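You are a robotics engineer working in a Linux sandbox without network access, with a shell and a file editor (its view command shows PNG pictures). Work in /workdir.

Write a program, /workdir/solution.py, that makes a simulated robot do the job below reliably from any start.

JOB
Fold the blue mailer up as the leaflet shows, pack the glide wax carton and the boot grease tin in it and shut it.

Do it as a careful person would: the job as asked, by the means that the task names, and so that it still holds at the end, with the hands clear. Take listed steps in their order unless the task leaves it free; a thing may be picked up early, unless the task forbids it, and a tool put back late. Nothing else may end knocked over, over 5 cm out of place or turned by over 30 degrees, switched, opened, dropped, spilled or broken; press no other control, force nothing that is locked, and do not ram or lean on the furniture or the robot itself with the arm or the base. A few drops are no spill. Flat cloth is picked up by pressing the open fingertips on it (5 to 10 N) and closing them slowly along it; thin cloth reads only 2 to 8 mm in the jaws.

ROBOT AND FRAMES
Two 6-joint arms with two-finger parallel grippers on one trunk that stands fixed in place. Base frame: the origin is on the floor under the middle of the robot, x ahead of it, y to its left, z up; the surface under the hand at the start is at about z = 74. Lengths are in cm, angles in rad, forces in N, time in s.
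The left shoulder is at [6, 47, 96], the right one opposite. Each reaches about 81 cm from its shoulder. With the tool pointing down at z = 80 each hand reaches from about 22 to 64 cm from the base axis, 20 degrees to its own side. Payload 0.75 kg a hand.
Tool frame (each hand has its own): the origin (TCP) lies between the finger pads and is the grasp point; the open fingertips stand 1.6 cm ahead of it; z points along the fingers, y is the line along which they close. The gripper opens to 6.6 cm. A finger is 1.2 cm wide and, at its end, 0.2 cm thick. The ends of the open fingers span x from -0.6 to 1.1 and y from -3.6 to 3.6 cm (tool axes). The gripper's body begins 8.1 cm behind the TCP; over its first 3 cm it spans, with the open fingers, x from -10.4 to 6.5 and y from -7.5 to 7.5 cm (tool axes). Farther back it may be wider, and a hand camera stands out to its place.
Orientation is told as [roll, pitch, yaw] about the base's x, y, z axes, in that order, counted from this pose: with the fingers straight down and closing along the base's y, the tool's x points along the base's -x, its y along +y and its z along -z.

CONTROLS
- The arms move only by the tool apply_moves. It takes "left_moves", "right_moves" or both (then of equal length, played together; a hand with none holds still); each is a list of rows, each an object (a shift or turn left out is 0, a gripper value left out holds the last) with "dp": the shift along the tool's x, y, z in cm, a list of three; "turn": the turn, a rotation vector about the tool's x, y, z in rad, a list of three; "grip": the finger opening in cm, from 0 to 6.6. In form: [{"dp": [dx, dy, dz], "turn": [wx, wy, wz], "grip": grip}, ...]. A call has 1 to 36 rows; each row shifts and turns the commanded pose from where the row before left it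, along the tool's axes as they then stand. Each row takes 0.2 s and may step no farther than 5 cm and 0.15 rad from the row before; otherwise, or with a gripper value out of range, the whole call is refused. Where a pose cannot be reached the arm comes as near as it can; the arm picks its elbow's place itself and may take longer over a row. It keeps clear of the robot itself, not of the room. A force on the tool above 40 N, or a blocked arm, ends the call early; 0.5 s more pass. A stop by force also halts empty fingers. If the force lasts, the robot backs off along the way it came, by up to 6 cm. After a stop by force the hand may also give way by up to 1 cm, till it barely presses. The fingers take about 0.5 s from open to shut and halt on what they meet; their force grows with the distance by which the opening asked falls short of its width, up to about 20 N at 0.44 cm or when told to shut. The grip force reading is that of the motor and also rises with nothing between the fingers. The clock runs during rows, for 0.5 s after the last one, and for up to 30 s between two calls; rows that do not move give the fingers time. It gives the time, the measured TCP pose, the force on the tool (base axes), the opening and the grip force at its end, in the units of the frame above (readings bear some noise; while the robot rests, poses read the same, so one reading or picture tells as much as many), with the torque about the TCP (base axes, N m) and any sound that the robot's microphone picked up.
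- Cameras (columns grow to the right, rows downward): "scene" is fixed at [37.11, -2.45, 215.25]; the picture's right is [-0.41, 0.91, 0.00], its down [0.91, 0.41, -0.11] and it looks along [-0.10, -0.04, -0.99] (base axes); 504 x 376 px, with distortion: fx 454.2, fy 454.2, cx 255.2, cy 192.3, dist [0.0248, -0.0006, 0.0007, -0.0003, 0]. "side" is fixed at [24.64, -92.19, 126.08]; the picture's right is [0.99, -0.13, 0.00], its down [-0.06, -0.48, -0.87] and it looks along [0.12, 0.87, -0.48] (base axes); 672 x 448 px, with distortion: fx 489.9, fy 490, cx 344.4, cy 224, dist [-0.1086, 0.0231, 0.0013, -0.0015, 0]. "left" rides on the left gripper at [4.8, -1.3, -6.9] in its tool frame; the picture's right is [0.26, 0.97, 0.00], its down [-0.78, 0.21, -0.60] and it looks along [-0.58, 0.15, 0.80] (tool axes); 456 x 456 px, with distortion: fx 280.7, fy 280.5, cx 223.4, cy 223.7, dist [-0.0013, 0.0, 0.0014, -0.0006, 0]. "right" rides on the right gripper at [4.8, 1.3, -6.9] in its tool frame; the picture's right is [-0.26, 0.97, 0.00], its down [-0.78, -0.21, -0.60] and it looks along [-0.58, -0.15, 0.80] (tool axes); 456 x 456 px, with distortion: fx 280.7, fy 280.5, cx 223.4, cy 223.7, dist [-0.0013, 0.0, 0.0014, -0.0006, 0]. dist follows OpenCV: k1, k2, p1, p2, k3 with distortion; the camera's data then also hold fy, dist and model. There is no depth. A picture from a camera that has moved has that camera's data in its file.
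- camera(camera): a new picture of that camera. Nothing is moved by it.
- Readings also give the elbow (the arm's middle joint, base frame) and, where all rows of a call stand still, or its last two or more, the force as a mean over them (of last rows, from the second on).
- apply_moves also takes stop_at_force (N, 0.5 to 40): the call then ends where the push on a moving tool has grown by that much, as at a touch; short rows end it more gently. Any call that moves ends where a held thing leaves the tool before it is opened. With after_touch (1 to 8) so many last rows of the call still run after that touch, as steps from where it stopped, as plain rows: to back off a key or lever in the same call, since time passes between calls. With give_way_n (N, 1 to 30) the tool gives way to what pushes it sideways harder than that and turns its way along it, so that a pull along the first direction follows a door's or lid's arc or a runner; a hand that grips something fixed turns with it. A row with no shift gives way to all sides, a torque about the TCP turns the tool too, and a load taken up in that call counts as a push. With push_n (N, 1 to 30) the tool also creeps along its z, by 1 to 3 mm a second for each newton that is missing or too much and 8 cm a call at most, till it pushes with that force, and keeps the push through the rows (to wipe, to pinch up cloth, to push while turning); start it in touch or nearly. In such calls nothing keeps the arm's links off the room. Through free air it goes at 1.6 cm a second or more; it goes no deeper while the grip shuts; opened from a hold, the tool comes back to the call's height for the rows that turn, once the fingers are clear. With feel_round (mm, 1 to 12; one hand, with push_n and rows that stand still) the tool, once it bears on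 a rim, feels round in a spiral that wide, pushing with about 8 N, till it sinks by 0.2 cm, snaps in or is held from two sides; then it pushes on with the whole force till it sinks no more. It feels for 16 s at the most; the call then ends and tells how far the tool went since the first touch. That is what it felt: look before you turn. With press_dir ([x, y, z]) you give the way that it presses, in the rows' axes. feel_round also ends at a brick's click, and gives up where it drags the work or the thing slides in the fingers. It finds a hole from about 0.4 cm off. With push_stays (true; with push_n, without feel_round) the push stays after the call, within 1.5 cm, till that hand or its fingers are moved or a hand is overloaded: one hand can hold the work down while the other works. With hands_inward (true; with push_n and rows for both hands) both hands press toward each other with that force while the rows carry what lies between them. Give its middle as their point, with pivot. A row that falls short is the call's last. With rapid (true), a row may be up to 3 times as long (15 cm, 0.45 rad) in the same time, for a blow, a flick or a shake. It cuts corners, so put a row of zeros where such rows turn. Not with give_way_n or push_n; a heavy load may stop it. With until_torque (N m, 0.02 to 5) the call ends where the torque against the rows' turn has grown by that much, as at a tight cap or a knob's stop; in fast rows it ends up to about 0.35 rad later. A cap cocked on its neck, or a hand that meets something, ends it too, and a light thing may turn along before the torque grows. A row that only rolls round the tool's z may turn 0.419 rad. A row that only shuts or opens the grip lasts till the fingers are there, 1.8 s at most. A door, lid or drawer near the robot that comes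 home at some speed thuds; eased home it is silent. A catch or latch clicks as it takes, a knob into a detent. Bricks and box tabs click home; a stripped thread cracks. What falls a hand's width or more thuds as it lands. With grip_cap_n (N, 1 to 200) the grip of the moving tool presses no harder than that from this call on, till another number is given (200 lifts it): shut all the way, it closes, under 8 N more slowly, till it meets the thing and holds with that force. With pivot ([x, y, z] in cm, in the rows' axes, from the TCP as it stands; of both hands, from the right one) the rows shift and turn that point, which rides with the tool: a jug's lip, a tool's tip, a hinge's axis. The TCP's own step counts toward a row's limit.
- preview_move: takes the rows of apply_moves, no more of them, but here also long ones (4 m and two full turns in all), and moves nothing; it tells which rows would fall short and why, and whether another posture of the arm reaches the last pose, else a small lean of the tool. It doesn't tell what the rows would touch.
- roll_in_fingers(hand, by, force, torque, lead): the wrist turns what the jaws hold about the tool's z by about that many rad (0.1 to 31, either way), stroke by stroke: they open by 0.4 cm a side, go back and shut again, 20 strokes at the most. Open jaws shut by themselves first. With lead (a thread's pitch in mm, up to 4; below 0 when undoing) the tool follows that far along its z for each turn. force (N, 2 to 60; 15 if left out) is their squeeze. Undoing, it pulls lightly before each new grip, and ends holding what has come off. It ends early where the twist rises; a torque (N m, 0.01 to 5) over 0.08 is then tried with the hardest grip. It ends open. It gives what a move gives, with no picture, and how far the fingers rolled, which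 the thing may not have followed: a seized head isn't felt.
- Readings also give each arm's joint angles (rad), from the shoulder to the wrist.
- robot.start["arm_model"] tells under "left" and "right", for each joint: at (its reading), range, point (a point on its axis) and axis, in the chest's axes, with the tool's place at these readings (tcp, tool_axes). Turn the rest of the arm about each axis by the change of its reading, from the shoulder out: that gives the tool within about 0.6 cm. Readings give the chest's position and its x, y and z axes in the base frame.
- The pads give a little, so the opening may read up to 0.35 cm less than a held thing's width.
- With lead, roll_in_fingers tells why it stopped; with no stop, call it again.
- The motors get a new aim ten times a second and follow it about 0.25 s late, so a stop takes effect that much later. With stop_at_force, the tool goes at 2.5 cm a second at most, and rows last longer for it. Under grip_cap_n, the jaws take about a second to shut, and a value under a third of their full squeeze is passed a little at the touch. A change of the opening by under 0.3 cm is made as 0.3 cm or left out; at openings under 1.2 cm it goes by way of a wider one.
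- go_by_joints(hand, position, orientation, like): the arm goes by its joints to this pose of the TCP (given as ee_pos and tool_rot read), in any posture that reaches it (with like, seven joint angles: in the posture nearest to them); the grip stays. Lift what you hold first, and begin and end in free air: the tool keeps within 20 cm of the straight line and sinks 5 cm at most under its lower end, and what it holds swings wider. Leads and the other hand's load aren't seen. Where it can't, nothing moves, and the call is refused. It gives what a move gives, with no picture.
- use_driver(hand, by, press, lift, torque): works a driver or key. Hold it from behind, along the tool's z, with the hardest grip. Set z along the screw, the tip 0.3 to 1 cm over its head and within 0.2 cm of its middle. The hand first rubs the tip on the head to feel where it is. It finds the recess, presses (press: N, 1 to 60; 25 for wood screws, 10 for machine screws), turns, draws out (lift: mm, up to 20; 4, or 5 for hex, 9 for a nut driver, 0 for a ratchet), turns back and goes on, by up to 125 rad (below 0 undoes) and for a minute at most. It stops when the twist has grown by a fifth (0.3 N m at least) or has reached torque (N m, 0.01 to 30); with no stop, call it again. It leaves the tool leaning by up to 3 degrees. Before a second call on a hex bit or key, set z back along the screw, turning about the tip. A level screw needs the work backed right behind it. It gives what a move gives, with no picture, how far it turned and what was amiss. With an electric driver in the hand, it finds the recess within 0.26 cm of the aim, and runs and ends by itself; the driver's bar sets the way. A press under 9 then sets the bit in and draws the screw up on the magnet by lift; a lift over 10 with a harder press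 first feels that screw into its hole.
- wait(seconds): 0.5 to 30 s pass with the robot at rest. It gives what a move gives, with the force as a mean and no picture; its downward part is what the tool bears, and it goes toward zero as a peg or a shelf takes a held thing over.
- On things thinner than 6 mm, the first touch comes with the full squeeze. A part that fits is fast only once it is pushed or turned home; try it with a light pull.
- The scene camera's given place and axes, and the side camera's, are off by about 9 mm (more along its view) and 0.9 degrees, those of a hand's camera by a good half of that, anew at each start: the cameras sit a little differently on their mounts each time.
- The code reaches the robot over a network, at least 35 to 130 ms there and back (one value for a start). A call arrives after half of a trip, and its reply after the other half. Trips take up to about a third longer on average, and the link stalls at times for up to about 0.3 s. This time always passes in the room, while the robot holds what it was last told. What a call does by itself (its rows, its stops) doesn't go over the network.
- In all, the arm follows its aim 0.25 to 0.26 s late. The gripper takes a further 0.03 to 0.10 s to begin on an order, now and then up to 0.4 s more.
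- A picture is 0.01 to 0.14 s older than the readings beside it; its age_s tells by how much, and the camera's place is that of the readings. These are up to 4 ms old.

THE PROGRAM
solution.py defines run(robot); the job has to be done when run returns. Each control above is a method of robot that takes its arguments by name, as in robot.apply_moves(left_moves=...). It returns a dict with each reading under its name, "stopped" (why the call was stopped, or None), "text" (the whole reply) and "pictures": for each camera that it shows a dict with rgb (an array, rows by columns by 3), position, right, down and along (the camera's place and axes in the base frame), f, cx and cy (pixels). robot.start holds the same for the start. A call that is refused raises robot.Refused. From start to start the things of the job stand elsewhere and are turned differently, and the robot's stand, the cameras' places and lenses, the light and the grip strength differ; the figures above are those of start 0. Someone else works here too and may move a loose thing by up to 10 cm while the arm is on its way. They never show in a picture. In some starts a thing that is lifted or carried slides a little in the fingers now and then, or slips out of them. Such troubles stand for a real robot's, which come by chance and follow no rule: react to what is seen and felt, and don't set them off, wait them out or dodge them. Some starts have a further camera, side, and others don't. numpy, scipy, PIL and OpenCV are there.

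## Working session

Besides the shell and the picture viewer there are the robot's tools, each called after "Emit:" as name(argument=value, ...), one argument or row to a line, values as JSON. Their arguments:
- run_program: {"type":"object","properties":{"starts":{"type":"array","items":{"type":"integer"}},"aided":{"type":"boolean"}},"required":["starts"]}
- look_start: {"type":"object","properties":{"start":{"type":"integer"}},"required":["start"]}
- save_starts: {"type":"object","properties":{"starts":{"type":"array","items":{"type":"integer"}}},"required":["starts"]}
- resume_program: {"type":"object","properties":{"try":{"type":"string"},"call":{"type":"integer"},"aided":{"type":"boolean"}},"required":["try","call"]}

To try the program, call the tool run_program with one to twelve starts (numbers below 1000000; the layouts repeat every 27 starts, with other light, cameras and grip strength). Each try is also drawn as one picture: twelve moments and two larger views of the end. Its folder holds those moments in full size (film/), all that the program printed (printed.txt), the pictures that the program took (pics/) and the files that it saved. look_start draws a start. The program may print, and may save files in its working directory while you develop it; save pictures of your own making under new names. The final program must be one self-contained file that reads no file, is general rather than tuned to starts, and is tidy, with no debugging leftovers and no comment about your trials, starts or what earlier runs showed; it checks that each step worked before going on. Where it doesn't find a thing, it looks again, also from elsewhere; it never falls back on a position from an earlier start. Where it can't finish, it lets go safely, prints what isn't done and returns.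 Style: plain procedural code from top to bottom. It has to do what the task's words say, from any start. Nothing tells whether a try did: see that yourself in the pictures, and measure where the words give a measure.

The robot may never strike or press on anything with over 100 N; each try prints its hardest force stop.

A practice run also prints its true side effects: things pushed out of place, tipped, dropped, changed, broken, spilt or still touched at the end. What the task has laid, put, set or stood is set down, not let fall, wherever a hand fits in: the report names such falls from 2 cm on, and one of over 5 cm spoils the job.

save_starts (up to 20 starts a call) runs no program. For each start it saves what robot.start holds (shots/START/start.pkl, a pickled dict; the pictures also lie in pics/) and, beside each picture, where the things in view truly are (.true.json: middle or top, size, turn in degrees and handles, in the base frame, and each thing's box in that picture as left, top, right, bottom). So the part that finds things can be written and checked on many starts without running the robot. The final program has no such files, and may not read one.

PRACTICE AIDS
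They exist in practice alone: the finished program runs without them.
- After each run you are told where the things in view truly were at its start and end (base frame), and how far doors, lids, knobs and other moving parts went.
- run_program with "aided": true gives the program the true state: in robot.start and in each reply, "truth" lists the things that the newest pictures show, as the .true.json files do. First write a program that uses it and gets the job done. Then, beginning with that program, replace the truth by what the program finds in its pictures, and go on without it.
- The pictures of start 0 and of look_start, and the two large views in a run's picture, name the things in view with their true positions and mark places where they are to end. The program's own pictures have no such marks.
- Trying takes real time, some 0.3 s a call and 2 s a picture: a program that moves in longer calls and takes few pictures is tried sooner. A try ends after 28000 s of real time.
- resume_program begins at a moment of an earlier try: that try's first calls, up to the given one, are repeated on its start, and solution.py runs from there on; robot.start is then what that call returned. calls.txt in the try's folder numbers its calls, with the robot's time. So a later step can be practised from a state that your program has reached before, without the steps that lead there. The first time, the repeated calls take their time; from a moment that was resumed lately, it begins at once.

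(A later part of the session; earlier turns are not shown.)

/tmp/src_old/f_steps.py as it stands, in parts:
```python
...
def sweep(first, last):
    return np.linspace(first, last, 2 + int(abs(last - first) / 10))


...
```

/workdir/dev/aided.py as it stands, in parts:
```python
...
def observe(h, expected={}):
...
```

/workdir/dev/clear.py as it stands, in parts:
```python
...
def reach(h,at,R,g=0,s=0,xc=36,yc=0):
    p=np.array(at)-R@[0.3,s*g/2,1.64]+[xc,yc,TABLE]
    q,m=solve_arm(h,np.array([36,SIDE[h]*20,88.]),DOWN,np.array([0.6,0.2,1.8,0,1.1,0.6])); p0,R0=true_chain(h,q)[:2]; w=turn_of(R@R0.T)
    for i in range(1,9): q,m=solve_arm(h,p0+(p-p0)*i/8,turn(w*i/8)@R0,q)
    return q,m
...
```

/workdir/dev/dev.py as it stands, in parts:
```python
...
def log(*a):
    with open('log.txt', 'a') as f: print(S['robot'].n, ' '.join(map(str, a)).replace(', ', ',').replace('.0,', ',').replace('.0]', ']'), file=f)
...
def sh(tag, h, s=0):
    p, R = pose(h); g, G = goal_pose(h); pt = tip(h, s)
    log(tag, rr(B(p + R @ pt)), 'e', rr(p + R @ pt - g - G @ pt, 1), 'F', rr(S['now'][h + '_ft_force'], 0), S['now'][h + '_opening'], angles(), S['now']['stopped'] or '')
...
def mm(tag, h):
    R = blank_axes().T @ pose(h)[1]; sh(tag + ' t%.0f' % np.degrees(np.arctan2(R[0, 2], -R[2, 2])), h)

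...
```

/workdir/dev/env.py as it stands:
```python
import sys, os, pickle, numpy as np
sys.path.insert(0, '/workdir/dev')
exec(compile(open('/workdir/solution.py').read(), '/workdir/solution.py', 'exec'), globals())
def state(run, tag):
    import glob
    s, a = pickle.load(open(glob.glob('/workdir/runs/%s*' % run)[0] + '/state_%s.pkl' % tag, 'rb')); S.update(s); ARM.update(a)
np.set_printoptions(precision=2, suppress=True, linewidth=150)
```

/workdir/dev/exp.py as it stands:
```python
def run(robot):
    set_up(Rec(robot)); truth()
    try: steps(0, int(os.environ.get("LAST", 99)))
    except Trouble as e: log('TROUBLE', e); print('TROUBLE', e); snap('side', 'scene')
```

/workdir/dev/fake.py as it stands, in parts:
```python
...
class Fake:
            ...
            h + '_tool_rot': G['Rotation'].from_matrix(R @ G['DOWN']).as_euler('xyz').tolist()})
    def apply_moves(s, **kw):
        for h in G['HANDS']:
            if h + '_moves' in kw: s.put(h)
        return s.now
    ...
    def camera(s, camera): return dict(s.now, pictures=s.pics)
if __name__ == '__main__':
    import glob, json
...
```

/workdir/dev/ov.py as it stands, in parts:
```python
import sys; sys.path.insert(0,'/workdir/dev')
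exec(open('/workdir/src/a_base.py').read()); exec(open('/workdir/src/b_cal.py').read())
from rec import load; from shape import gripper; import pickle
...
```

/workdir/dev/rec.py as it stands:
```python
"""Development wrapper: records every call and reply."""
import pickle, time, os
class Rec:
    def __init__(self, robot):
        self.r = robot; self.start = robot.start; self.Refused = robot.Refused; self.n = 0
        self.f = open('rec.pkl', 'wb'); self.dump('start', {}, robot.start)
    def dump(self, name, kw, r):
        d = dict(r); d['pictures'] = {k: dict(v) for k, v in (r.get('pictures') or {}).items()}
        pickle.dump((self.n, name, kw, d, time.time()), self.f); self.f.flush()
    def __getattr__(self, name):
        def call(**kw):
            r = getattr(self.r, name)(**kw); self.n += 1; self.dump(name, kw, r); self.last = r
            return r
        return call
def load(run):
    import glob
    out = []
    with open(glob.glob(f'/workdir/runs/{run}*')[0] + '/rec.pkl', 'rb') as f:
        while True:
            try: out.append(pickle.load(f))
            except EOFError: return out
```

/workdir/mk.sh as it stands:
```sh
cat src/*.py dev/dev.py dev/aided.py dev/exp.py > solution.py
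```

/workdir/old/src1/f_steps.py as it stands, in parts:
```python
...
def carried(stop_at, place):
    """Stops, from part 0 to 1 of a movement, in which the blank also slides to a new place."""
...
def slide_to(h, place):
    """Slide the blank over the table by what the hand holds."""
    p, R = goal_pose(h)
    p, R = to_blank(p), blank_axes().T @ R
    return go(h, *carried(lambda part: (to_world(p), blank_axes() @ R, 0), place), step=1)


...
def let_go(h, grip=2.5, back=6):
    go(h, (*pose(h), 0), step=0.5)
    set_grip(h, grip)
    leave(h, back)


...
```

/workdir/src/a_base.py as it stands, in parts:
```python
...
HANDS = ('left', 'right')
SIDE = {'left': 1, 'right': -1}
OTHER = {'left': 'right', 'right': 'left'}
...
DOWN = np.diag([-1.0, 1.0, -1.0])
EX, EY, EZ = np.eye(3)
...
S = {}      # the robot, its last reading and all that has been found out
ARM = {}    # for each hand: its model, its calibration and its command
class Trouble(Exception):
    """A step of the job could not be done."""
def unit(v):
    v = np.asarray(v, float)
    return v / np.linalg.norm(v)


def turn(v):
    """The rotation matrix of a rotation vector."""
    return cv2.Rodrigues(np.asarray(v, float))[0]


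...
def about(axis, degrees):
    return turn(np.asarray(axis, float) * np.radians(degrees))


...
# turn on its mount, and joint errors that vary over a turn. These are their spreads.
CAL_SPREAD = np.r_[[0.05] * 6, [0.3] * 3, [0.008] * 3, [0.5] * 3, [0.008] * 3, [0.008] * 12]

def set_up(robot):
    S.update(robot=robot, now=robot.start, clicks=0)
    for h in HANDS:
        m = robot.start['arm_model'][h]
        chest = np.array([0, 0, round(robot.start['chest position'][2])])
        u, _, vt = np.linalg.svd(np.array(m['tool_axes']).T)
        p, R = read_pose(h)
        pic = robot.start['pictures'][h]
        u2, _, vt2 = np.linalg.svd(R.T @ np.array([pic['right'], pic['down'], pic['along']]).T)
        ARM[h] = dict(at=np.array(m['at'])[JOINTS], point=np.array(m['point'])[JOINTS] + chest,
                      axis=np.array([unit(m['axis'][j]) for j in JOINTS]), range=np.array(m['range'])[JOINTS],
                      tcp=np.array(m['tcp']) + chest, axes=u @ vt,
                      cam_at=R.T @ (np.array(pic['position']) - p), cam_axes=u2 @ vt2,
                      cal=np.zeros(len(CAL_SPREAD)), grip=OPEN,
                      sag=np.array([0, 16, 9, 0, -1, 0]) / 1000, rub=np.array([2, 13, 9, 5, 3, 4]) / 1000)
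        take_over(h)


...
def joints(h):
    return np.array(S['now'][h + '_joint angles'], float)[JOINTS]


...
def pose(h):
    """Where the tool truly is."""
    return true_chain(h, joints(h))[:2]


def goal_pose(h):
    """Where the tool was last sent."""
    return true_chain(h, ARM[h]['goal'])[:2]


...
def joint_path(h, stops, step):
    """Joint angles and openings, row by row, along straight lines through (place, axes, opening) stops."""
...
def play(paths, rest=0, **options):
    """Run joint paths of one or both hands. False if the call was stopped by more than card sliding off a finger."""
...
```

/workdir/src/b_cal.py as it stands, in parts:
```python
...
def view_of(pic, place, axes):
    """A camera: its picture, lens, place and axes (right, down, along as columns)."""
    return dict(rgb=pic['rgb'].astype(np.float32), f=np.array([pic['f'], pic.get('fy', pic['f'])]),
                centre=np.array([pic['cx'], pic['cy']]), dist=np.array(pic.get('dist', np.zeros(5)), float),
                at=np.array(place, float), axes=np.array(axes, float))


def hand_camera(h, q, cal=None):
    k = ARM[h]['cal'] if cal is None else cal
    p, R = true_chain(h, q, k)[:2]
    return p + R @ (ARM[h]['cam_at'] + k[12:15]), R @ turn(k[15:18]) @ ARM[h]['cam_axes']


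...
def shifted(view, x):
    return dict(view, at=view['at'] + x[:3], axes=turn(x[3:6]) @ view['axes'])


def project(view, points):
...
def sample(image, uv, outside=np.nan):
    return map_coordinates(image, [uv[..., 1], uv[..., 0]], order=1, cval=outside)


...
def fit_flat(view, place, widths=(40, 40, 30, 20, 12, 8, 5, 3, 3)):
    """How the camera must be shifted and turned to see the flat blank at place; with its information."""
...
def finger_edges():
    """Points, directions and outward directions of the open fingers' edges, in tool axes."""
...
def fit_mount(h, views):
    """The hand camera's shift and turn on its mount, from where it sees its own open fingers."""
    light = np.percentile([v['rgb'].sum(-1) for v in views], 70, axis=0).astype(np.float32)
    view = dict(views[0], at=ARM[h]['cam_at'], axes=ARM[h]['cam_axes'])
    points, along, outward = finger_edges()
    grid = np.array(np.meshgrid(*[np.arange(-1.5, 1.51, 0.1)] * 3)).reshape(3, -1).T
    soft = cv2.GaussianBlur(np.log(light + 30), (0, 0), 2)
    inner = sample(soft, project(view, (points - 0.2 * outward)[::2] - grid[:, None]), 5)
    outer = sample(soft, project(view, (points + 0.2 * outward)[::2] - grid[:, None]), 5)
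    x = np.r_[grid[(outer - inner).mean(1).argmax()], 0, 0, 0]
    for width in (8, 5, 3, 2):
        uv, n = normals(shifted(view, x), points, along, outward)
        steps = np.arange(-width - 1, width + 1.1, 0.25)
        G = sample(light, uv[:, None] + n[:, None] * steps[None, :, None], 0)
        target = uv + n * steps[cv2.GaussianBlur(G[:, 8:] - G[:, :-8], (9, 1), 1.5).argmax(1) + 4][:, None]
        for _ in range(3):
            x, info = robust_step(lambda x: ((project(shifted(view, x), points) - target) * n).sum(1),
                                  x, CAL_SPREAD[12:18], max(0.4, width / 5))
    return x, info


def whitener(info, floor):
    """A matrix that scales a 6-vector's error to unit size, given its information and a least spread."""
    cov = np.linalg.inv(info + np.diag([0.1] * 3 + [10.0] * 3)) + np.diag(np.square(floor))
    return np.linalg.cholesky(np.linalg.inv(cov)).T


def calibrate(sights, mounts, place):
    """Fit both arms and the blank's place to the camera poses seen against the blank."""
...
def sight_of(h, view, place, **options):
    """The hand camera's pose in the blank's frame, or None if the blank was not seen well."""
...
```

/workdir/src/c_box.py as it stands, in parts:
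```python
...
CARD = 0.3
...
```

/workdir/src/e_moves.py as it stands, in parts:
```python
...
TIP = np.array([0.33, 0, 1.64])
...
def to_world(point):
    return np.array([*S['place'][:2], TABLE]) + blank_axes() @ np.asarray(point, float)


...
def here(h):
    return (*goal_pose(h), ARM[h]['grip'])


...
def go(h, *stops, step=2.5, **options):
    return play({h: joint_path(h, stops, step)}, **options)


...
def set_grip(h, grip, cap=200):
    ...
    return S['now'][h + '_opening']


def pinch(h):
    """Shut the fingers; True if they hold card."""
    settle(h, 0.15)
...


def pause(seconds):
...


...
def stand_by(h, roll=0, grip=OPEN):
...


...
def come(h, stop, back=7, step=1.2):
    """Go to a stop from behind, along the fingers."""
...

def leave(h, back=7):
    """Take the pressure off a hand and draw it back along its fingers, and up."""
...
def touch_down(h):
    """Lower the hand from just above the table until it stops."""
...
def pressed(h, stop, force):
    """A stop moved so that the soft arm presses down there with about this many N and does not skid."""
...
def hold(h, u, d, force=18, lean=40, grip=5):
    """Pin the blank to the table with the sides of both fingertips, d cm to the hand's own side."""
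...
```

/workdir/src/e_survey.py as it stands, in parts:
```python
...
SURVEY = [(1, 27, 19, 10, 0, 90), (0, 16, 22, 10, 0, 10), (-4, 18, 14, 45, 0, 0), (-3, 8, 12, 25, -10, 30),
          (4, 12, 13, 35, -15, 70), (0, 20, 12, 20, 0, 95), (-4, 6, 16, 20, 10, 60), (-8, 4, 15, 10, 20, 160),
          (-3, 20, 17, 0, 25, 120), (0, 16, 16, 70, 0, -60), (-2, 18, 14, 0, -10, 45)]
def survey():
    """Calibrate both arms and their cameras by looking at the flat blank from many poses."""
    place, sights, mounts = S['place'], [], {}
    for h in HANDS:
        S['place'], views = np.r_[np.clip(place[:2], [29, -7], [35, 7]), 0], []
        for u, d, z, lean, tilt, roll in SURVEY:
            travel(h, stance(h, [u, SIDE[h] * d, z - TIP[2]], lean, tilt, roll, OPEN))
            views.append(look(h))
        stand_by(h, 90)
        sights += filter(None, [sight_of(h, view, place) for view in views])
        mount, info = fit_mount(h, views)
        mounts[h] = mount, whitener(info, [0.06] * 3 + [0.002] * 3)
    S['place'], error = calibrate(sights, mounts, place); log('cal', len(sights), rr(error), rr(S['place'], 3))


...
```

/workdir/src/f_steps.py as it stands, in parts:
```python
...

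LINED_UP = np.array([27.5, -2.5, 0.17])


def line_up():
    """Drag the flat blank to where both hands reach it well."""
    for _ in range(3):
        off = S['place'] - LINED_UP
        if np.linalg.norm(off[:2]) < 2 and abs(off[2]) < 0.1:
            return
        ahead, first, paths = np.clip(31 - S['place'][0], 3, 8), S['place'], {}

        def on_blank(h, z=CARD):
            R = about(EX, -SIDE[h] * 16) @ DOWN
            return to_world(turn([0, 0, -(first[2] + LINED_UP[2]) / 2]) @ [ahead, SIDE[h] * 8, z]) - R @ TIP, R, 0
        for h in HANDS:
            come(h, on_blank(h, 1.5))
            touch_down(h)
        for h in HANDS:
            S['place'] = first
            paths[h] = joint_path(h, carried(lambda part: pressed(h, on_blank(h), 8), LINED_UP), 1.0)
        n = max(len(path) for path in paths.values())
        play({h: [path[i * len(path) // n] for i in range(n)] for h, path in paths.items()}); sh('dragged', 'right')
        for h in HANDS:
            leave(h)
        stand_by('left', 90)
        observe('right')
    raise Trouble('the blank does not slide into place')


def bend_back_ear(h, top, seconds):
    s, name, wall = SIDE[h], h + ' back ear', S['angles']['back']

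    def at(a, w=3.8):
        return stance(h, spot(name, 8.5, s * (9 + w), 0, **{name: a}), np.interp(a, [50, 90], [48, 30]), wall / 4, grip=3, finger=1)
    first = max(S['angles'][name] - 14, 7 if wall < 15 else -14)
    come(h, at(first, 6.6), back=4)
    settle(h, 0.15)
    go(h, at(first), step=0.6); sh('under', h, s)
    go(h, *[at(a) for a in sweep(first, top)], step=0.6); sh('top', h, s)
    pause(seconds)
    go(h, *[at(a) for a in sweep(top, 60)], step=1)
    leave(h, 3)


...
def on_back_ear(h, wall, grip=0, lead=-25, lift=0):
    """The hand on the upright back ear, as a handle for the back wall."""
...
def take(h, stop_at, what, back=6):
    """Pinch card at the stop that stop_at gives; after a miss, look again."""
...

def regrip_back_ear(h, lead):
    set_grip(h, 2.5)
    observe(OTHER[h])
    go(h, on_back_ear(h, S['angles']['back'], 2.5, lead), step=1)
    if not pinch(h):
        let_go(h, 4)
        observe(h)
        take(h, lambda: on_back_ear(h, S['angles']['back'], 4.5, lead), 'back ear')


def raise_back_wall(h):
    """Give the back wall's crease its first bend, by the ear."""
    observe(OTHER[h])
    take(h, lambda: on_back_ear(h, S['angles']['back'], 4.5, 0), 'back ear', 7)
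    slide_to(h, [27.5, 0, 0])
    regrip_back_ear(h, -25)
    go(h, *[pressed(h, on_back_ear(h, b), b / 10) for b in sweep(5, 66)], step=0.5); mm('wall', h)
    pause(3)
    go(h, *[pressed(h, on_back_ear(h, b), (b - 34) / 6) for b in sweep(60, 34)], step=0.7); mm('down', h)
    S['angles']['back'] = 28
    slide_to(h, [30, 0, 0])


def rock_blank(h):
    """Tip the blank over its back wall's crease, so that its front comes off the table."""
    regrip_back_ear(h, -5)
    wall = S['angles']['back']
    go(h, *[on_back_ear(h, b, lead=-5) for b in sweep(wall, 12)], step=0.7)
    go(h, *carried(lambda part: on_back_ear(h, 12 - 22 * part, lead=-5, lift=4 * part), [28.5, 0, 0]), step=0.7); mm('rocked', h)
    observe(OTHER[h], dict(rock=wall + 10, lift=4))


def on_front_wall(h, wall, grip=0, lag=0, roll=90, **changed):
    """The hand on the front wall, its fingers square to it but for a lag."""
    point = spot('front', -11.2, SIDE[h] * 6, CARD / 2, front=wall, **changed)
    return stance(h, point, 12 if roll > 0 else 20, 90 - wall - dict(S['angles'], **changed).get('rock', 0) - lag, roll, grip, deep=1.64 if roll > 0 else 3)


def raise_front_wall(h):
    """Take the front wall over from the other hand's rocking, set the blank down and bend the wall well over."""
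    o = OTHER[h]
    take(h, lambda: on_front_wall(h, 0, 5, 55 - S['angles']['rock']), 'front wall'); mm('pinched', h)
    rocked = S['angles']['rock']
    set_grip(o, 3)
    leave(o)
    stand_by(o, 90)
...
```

```bash
cd /workdir && cat > dev/resurvey.py <<'E'
import sys,pickle; sys.path.insert(0,'dev')
from rec import load
exec(open('dev/env.py').read())
class Rb: pass
def replay(run, place=None):
    R=load(run); rb=Rb(); rb.start=R[0][3]; set_up(rb)
    obs=pickle.load(open('runs/%s/obs.pkl'%run,'rb')); place=obs['S']['place'] if place is None else place
    views={h:[] for h in HANDS}
    for n,name,kw,d,t in R[1:]:
        if name in('apply_moves','wait'): S['now']=d
        if name=='camera' and kw['camera'] in HANDS and len(views['right'])<len(SURVEY):
            h=kw['camera']; v=view_of(d['pictures'][h],*hand_camera(h,joints(h))); v.update(name=h,q={k:joints(k) for k in HANDS}); views[h].append(v)
    return views,place
if __name__=='__main__':
    views,place=replay(sys.argv[1]); sights=[];mounts={}
    for h in HANDS:
        for v in views[h]:
            x,info,e,c=fit_flat(v,place); print(h,np.round(x[:3],1),np.round(np.degrees(x[3:]),1),round(e,2),c)
            s=sight_of(h,v,place)
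            if s: sights.append(s)
        m,info=fit_mount(h,views[h]); print('mount',m); mounts[h]=m,whitener(info,[0.06]*3+[0.002]*3)
    print(calibrate(sights,mounts,place))
E
python3 dev/resurvey.py 048_start24
```

```text
left [0.3 0.2 1. ] [-0.5  0.1 -1.6] 0.43 247
left [0.4 0.3 0.8] [-0.9 -0.  -1.7] 0.18 152
left [0.2 0.6 0.6] [-0.  -1.5 -0.4] 0.2 213
left [0.3 0.4 0.4] [-0.9 -1.1 -1.4] 0.19 161
left [0.5 0.4 0.2] [-1.5 -1.2 -1.1] 0.24 161
left [0.1 0.2 0.6] [-0.6 -0.7 -1.5] 0.25 211
left [0.2 0.4 0.5] [-0.5 -0.5 -1.7] 0.19 138
left [-0.8 -0.3  0.2] [ 1.  -0.7 -0.9] 0.1 72
left [-0.2  0.   0.5] [ 0.6  0.5 -1.7] 0.24 214
left [0.4 0.1 0.4] [-1.5 -0.4 -1. ] 0.17 129
left [0.3 0.  0.6] [-1.1  0.4 -1.7] 0.17 190
mount [0.08 0.05 1.35 0.   0.   0.  ]
right [ 1.  -1.4  1.9] [-3.1 -1.9  2.9] 0.41 226
right [-0.7 -0.8  1.2] [-2.6 -3.3  2.1] 0.2 150
right [-1.8 -1.5  0.4] [-2.  -1.5  4.5] 0.21 235
right [-0.7 -1.7  0.7] [-2.  -2.9  4. ] 0.14 148
right [ 0.1 -1.8  0. ] [-2.1 -1.7  4. ] 0.33 161
right [ 0.8 -1.4  1.3] [-2.2 -1.7  4.3] 0.27 216
right [-0.4 -1.3  1.1] [-1.  -3.4  3.1] 0.17 154
right [-0.2  0.5  2.2] [ 0.  -4.   2.7] 0.13 71
right [ 0.5 -0.2  2.3] [-0.6 -3.1  3.8] 0.25 227
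right [ 0.6 -1.6  0.9] [-1.6 -3.   4.3] 0.2 127
right [ 0.1 -1.   1.6] [-2.3 -3.1  3.3] 0.17 184
mount [ 1.38 -0.42  1.48  0.    0.   -0.  ]
(array([23.2 ,  0.92, -0.05]), np.float64(4.902039512331014))
```

```bash
cd /workdir && cat > /tmp/m.py <<'E'
exec(open('dev/resurvey.py').read().split("if __name__")[0])
ims=[]
for run in ('048_start24','048_start0'):
    views,place=replay(run)
    for h in HANDS:
        light=np.percentile([v['rgb'].sum(-1) for v in views[h]],70,axis=0)
        m,info=fit_mount(h,views[h]); print(run,h,m)
        im=cv2.cvtColor(np.clip(255*(light/light.max())**0.6,0,255).astype(np.uint8),cv2.COLOR_GRAY2BGR)
        view=dict(views[h][0],at=ARM[h]['cam_at'],axes=ARM[h]['cam_axes'])
        for x,c in((m*0,(0,255,0)),(m,(0,0,255))):
            for p in project(shifted(view,x),finger_edges()[0]): cv2.circle(im,tuple(np.round(p).astype(int)),1,c,-1)
        ims.append(im[120:])
cv2.imwrite('v/a.png',np.vstack([np.hstack(ims[:2]),np.hstack(ims[2:])]))
E
python3 /tmp/m.py
```

```text
048_start24 left [0.08 0.05 1.35 0.   0.   0.  ]
048_start24 right [ 1.38 -0.42  1.48  0.    0.   -0.  ]
048_start0 left [ 0.56  0.49 -0.2   0.    0.01 -0.  ]
048_start0 right [-0.08  0.16  0.54 -0.01 -0.    0.  ]
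```

View /workdir/v/a.png

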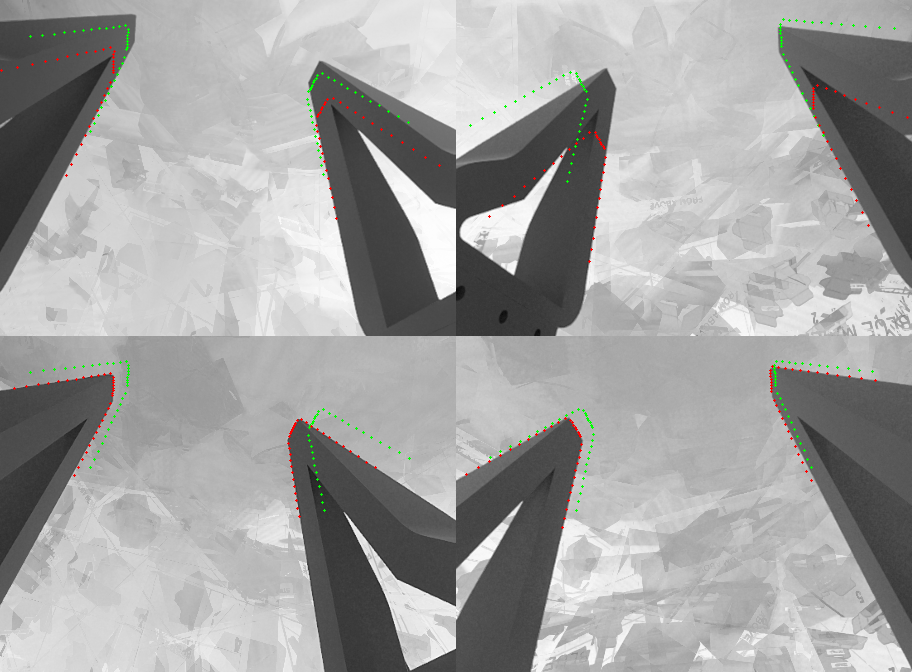

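```bash
cd /workdir && python3 - <<'E'
import re
p='src/b_cal.py'; s=open(p).read()
s=s.replace("""    soft = cv2.GaussianBlur(np.log(light + 30), (0, 0), 2)
    inner = sample(soft, project(view, (points - 0.2 * outward)[::2] - grid[:, None]), 5)
    outer = sample(soft, project(view, (points + 0.2 * outward)[::2] - grid[:, None]), 5)
""","""    soft = cv2.GaussianBlur(np.clip(light / np.median(light), 0.5, 0.75), (0, 0), 2)
    inner = sample(soft, project(view, (points - 0.12 * outward)[::2] - grid[:, None]), 0.6)
    outer = sample(soft, project(view, (points + 0.12 * outward)[::2] - grid[:, None]), 0.6)
""")
open(p,'w').write(s)
E
./mk.sh; sed -i "s/for run in ('048_start24','048_start0')/for run in ('048_start24','048_start0','048_start2','048_start10')/" /tmp/m.py; python3 /tmp/m.py; python3 dev/resurvey.py 048_start24 | tail -1
```

```text
048_start24 left [-0.17 -0.01 -0.58  0.01 -0.    0.  ]
048_start24 right [ 1.38 -0.42  1.48  0.    0.   -0.  ]
048_start0 left [ 0.56  0.49 -0.2   0.    0.01 -0.  ]
048_start0 right [-0.08  0.16  0.54 -0.01 -0.    0.  ]
048_start2 left [ 0.09  0.13 -0.01  0.   -0.    0.  ]
048_start2 right [ 0.53  0.26 -0.17 -0.02 -0.    0.01]
048_start10 left [ 0.15  0.03  0.13  0.01 -0.01 -0.  ]
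048_start10 right [-0.02 -0.19  0.63 -0.01 -0.   -0.  ]
(array([23.18,  0.93, -0.04]), np.float64(4.269009041051771))Traceback (most recent call last):
  File "/tmp/m.py", line 13, in <module>
    cv2.imwrite('v/a.png',np.vstack([np.hstack(ims[:2]),np.hstack(ims[2:])]))
                          ~~~~~~~~~^^^^^^^^^^^^^^^^^^^^^^^^^^^^^^^^^^^^^^^^^
    return _nx.concatenate(arrs, 0, dtype=dtype, casting=casting)
           ~~~~~~~~~~~~~~~^^^^^^^^^^^^^^^^^^^^^^^^^^^^^^^^^^^^^^^
ValueError: all the input array dimensions except for the concatenation axis must match exactly, but along dimension 1, the array at index 0 has size 912 and the array at index 1 has size 2736
```

```bash
cd /workdir && python3 - <<'E'
p='src/b_cal.py'; s=open(p).read()
s=s.replace("""    grid = np.array(np.meshgrid(*[np.arange(-1.5, 1.51, 0.1)] * 3)).reshape(3, -1).T
""","""    across = np.arange(-1.4, 1.41, 0.07)
    grid = np.array(np.meshgrid(across, across, np.arange(-2.7, 2.71, 0.18))).reshape(3, -1).T @ view['axes'].T
""")
open(p,'w').write(s)
E
./mk.sh; sed -i "s/np.vstack(\[np.hstack(ims\[:2\]),np.hstack(ims\[2:\])\])/np.hstack(ims[:2])/; s/print(run,h,m)/print(run,h,m,m[:3]@ARM[h]['cam_axes'])/" /tmp/m.py; python3 /tmp/m.py; python3 dev/resurvey.py 048_start24 | tail -1
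```

```text
048_start24 left [-0.17 -0.01 -0.58  0.01 -0.    0.  ] [-0.06  0.48 -0.37]
048_start24 right [ 0.96 -0.31 -1.65  0.   -0.    0.  ] [-0.55  0.3  -1.83]
048_start0 left [ 0.56  0.48 -0.2  -0.    0.01 -0.  ] [ 0.61 -0.21 -0.41]
048_start0 right [-0.08  0.16  0.54 -0.01 -0.    0.  ] [ 0.18 -0.29  0.45]
048_start2 left [ 0.1   0.14 -0.01  0.   -0.    0.  ] [ 0.16 -0.04 -0.04]
048_start2 right [ 0.53  0.26 -0.16 -0.02 -0.    0.01] [ 0.11 -0.36 -0.47]
048_start10 left [ 0.15  0.04  0.13  0.01 -0.01 -0.  ] [ 0.07 -0.19  0.02]
048_start10 right [-0.02 -0.19  0.64 -0.01 -0.   -0.  ] [-0.18 -0.33  0.55]
(array([23.19,  0.94, -0.04]), np.float64(0.941539933506159))
```

```bash
cd /workdir && python3 - <<'E'
import re
p='src/f_steps.py'; s=open(p).read()
a=s.index('def line_up():'); b=s.index('def bend_back_ear')
s=s[:a]+'''def drag_point(h):
    """A point of the flat blank far out on the hand's side, over the table and within easy reach."""
    for u, d in ((3, 19.5), (3, 12.5), (9, 11.5), (17, 10)):
        point = np.array([u, SIDE[h] * d, CARD])
        if to_world(point)[0] > 24 and 27 < np.linalg.norm((to_world(point) - ARM[h]['point'][0])[:2]) < 58:
            return point
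    return np.array([5, SIDE[h] * 11, CARD])


def drag_blank():
    """With a fingertip of each hand on the blank, slide it toward its lined-up place."""
    first, paths, ends = S['place'], {}, {}
    points = {h: drag_point(h) for h in HANDS}

    def on_blank(h, up=0):
        return to_world(points[h] + EZ * up) - DOWN @ TIP, DOWN, 0
    for h in HANDS:
        come(h, on_blank(h, 1.2))
        touch_down(h)
    for h in HANDS:
        S['place'] = LINED_UP
        ends[h] = on_blank(h)[0]
        S['place'] = first
        force = 11 - 4 * unit(ends[h] - on_blank(h)[0]) @ unit(ends[h] - ARM[h]['point'][0])
        go(h, pressed(h, on_blank(h), force), step=0.5)
        paths[h] = joint_path(h, carried(lambda part: pressed(h, on_blank(h), force), LINED_UP), 1.0)
    n = max(len(path) for path in paths.values())
    play({h: [path[i * len(path) // n] for i in range(n)] for h, path in paths.items()}); sh('dragged', 'right')
    for _ in range(2):
        lag = {h: np.clip(ends[h] - pose(h)[0], -2, 2) * [1, 1, 0] for h in HANDS}
        play({h: joint_path(h, [(goal_pose(h)[0] + lag[h], DOWN, 0)], 0.5) for h in HANDS}); sh('lag', 'right')
    for h in HANDS:
        leave(h)


def lined_up(slack=1.0):
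    off = S['place'] - LINED_UP
    return np.linalg.norm(off[:2]) < 2 * slack and abs(off[2]) < 0.1 * slack


def line_up():
    """Bring the flat blank to where both hands reach it well."""
    for slack in (1, 1.2, 1.5, 2):
        if lined_up(slack):
            return
        drag_blank()
        stand_by('left', 90)
        observe('right')
    if not lined_up(3):
        raise Trouble('the blank does not slide into place')


'''+s[b:]
a=s.index('def raise_back_wall(h):'); b=s.index('def on_front_wall')
s=s[:a]+'''def raise_back_wall(h):
    """With the other hand pinning the bottom, give the back wall's crease its first bend, by the ear."""
    o = OTHER[h]
    for top in (66, 74, 80):
        hold(o, -0.5, 4, 16)
        observe(h)
        wall = S['angles']['back']
        take(h, lambda: on_back_ear(h, S['angles']['back'], 4.5), 'back ear', 7)
        go(h, *[on_back_ear(h, b) for b in sweep(wall + 5, top)], step=0.5); mm('wall', h)
        pause(3)
        go(h, *[on_back_ear(h, b) for b in sweep(top - 6, 32)], step=0.7); mm('down', h)
        leave(o)
        set_grip(h, 2.5)
        observe(o, dict(back=29))
        if S['angles']['back'] > 20:
            return
        leave(h)
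    raise Trouble('the back wall does not lift')


def rock_blank(h):
    """Tip the blank over its back wall's crease, so that its front comes off the table."""
    wall = S['angles']['back']
    go(h, on_back_ear(h, wall, 2.5, -5), step=1)
    if not pinch(h):
        let_go(h, 4)
        observe(h)
        take(h, lambda: on_back_ear(h, S['angles']['back'], 4.5, -5), 'back ear')
    slide_to(h, [30, 0, 0])
    go(h, *[on_back_ear(h, b, lead=-5) for b in sweep(wall, 12)], step=0.7)
    go(h, *carried(lambda part: on_back_ear(h, 12 - 22 * part, lead=-5, lift=4 * part), [28.5, 0, 0]), step=0.7); mm('rocked', h)
    observe(OTHER[h], dict(rock=wall + 10, lift=4))


'''+s[b:]
a=s.index('def regrip_back_ear'); b=s.index('def raise_back_wall')
s=s[:a]+s[b:]
open(p,'w').write(s)
p='src/e_survey.py'; s=open(p).read()
s=s.replace('(-8, 4, 15, 10, 20, 160)','(-5, 4, 15, 10, 20, 160)').replace('[29, -7], [35, 7]','[30, -7], [35, 7]')
open(p,'w').write(s)
p='src/a_base.py'; s=open(p).read()
s=s.replace('[0.008] * 3, [0.5] * 3,','[0.008] * 3, [0.7] * 3,')
open(p,'w').write(s)
E
./mk.sh; cat dev/fake.py | head -50; for k in 0 2 6 10 15 18 24 25; do LAST=3 python3 dev/fake.py start $k 2>&1 | tail -2 | cut -c1-200; done
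```

```text
"""Kinematic stand-in: python3 dev/fake.py RUN CALL  (dry-runs solution.py from that recorded reply)"""
import sys, os, copy, pickle, numpy as np
sys.path.insert(0, '/workdir/dev')
from rec import load
G = {}; os.environ['FAKE'] = '1'
exec(compile(open('/workdir/solution.py').read(), '/workdir/solution.py', 'exec'), G)
class Fake:
    class Refused(Exception): pass
    def __init__(s, start):
        s.start = start; s.now = dict(start); s.cmd = {}; s.q = {}; s.pics = dict(start.get('pictures') or {})
    def init(s):
        if not s.cmd:
            for h in G['HANDS']:
                s.q[h] = np.array(s.now[h + '_joint angles'])[G['JOINTS']]; s.cmd[h] = G['ARM'][h]['sent']
    def put(s, h):
        a = G['ARM'][h]; q = a['goal'].copy()
        p, R = G['true_chain'](h, q)[:2]; g = a['grip']
        low = min((p + R @ [0.3, k * g / 2, 1.64])[2] for k in (-1, 1))
        if low < 74.15: q = G['solve_arm'](h, p + [0, 0, 74.15 - low], R, q)[0]
        j = np.zeros(7); j[G['JOINTS']] = q; p, R = G['chain'](h, q)[:2]
        s.now = dict(s.now); s.now.update({h + '_joint angles': j.tolist(), h + '_ee_pos': p.tolist(), h + '_opening': g, 'stopped': None,
            h + '_tool_rot': G['Rotation'].from_matrix(R @ G['DOWN']).as_euler('xyz').tolist()})
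    def apply_moves(s, **kw):
        for h in G['HANDS']:
            if h + '_moves' in kw: s.put(h)
        return s.now
    def go_by_joints(s, hand, **kw): s.put(hand); return s.now
    def wait(s, **kw): return s.now
    def camera(s, camera): return dict(s.now, pictures=s.pics)
if __name__ == '__main__':
    import glob, json
    r = {}
    if sys.argv[1] == 'start':
        r = pickle.load(open('/workdir/shots/%s/start.pkl' % sys.argv[2], 'rb')); T = {}
        for f in glob.glob('/workdir/shots/%s/pics/*.true.json' % sys.argv[2]):
            j = json.load(open(f)); T.update({t['name']: t for t in (j if isinstance(j, list) else j['things'])})
        r['truth'] = list(T.values()); rec = []
    else: rec = load(sys.argv[1])
    for x in rec:
        if x[0] <= int(sys.argv[2]): r.update({k: v for k, v in x[3].items() if v is not None and not (isinstance(v, (list, dict)) and not v)}, stopped=None)
    d = '/tmp/fake%s' % sys.argv[2]; os.makedirs(d, exist_ok=True); os.chdir(d); open('log.txt', 'w')
    try: G['run'](Fake(r))
    finally: print(''.join(l for l in open('log.txt') if len(sys.argv) > 3 or 'near' in l or 'wrist' in l or 'SAVED' in l or '==' in l or 'TROUBLE' in l))
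    print('dry run ok')

dry run ok

dry run ok

dry run ok

dry run ok

dry run ok

dry run ok

dry run ok

dry run ok
```

```bash
cd /workdir && for k in 2 18 25; do LAST=3 python3 dev/fake.py start $k 2>&1 | cut -c1-120 | tr '\n' '|'; echo; done; for k in $(seq 0 26); do LAST=2 python3 dev/fake.py start $k 2>&1 | grep -E "TROUBLE|Error" | sed "s/^/$k /"; done
```

```text
TROUBLE the right hand cannot reach [46.4  3.8 87. ]|0 == get_ready|53 SAVED get_ready t 0|53 == clear_table|88 TROUBLE the right hand cannot reach [46.4  3.8 87. ]||dry run ok|
0 == get_ready|52 SAVED get_ready t 0|52 == clear_table|106 SAVED clear_table t 0|106 == raise_walls|148 SAVED ear t 0|149   wrist 0.25|150   near lrail/plate=-0.2|150   wrist 0.25|151   near lrail/plate=-0.1|152   near lrail/plate=-0.1|153   near lrail/plate=-0.1|154   near lrail/plate=-0.1|155   near lrail/plate=-0.1|156   near lrail/plate=-0.4|167   near lrail/plate=-0.4|168   near lrail/plate=-0.6|190   near lrail/left back ear=-1.3 lrail/back=-1.2 lrail/lid=-0.0|192   near lrail/left back ear=-0.7 lrail/back=-0.6 lrail/lid=-0.0|193   near lrail/plate=0.6|198 SAVED raise_walls t 0||dry run ok|
0 == get_ready|53 SAVED get_ready t 0|53 == clear_table|83   near lcam/plate=0.7|84   near lcam/plate=0.7|85   near lcam/plate=0.7|86   near lcam/plate=0.6|94   near lcam/plate=0.3|107 SAVED clear_table t 0|107 == raise_walls|149 SAVED ear t 0|150   wrist 0.25|151   near lrail/plate=-0.2|151   wrist 0.25|152   near lrail/plate=-0.1|153   near lrail/plate=-0.1|154   near lrail/plate=-0.1|155   near lrail/plate=-0.1|156   near lrail/plate=-0.1|157   near lrail/plate=-0.4|168   near lrail/plate=-0.4|169   near lrail/plate=-0.6|191   near lrail/left back ear=-1.3 lrail/back=-1.2 lrail/lid=-0.0|193   near lrail/left back ear=-0.7 lrail/back=-0.6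 lrail/lid=-0.0|194   near lrail/plate=0.6|199 SAVED raise_walls t 0||dry run ok|
2 TROUBLE the right hand cannot reach [46.4  3.8 87. ]
2 88 TROUBLE the right hand cannot reach [46.4  3.8 87. ]
10 TROUBLE the left hand cannot reach [46.9  1.3 87. ]
10 69 TROUBLE the left hand cannot reach [46.9  1.3 87. ]
```

```bash
cd /workdir && python3 - <<'E'
p='src/f_steps.py'; s=open(p).read()
s=s.replace("LINED_UP = np.array([27.5, -2.5, 0.17])","LINED_UP = np.array([29.0, -2.5, 0.17])")
s=s.replace("for top in (66, 74, 80):\n        hold(o, -0.5, 4, 16)","for top in (64, 72, 80):\n        hold(o, 0, 4, 16)")
s=s.replace("""        return to_world(points[h] + EZ * up) - DOWN @ TIP, DOWN, 0
""","""        R = about(EX, -SIDE[h] * 10) @ DOWN
        return to_world(points[h] + EZ * up) - R @ TIP, R, 0
""")
s=s.replace("[(goal_pose(h)[0] + lag[h], DOWN, 0)], 0.5)","[(here(h)[0] + lag[h], here(h)[1], 0)], 0.5)")
s=s.replace("27 < np.linalg.norm((to_world(point) - ARM[h]['point'][0])[:2]) < 58","24 < np.linalg.norm((to_world(point) - ARM[h]['point'][0])[:2]) < 54")
open(p,'w').write(s)
E
./mk.sh; python3 -c "
exec(open('dev/env.py').read()); state('048_start2','get_ready'); print(ARM['left']['point'][:2], ARM['right']['point'][:2])"; for k in $(seq 0 26); do LAST=3 python3 dev/fake.py start $k 2>&1 | grep -E "TROUBLE|Error|plate=-" | sed "s/^/$k /" | head -3; done
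```

```text
[[ 6.  47.  91.2]
 [ 6.  47.  96. ]] [[  6.   -47.    91.19]
 [  6.   -47.    96.  ]]
2 TROUBLE the right hand cannot reach [46.4  2.3 87. ]
2 88 TROUBLE the right hand cannot reach [46.4  2.3 87. ]
9 95   near rcam/plate=-0.0
```

```bash
cd /workdir && python3 - <<'E'
p='src/f_steps.py'; s=open(p).read()
a=s.index('def drag_point(h):'); b=s.index('def drag_blank')
s=s[:a]+'''def drag_point(h):
    """A point of the flat blank far out on the hand's side, over the table and within easy reach."""
    def cost(point):
        ends = np.array([place[:2] + (turn([0, 0, place[2]]) @ point)[:2] for place in (S['place'], LINED_UP)])
        reach = np.linalg.norm(ends - ARM[h]['point'][0, :2], axis=1)
        return 4 * np.maximum(0, np.r_[25 - ends[:, 0], 24 - reach, reach - 54]).sum() - abs(point[1])
    spots = [(u, d) for u in (-4, 0, 4) for d in (13, 20.5)] + [(-8.5, 11.5), (8.5, 11.5), (17, 10.5)]
    return min([np.array([u, SIDE[h] * d, CARD]) for u, d in spots], key=cost)


'''+s[b:]
open(p,'w').write(s)
E
./mk.sh; for k in $(seq 0 26); do LAST=3 python3 dev/fake.py start $k 2>&1 | grep -E "TROUBLE|Error|plate=-" | sed "s/^/$k /" | head -3; done
```

```text
4 94   near lcam/plate=-0.1
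9 95   near rcam/plate=-0.4
```

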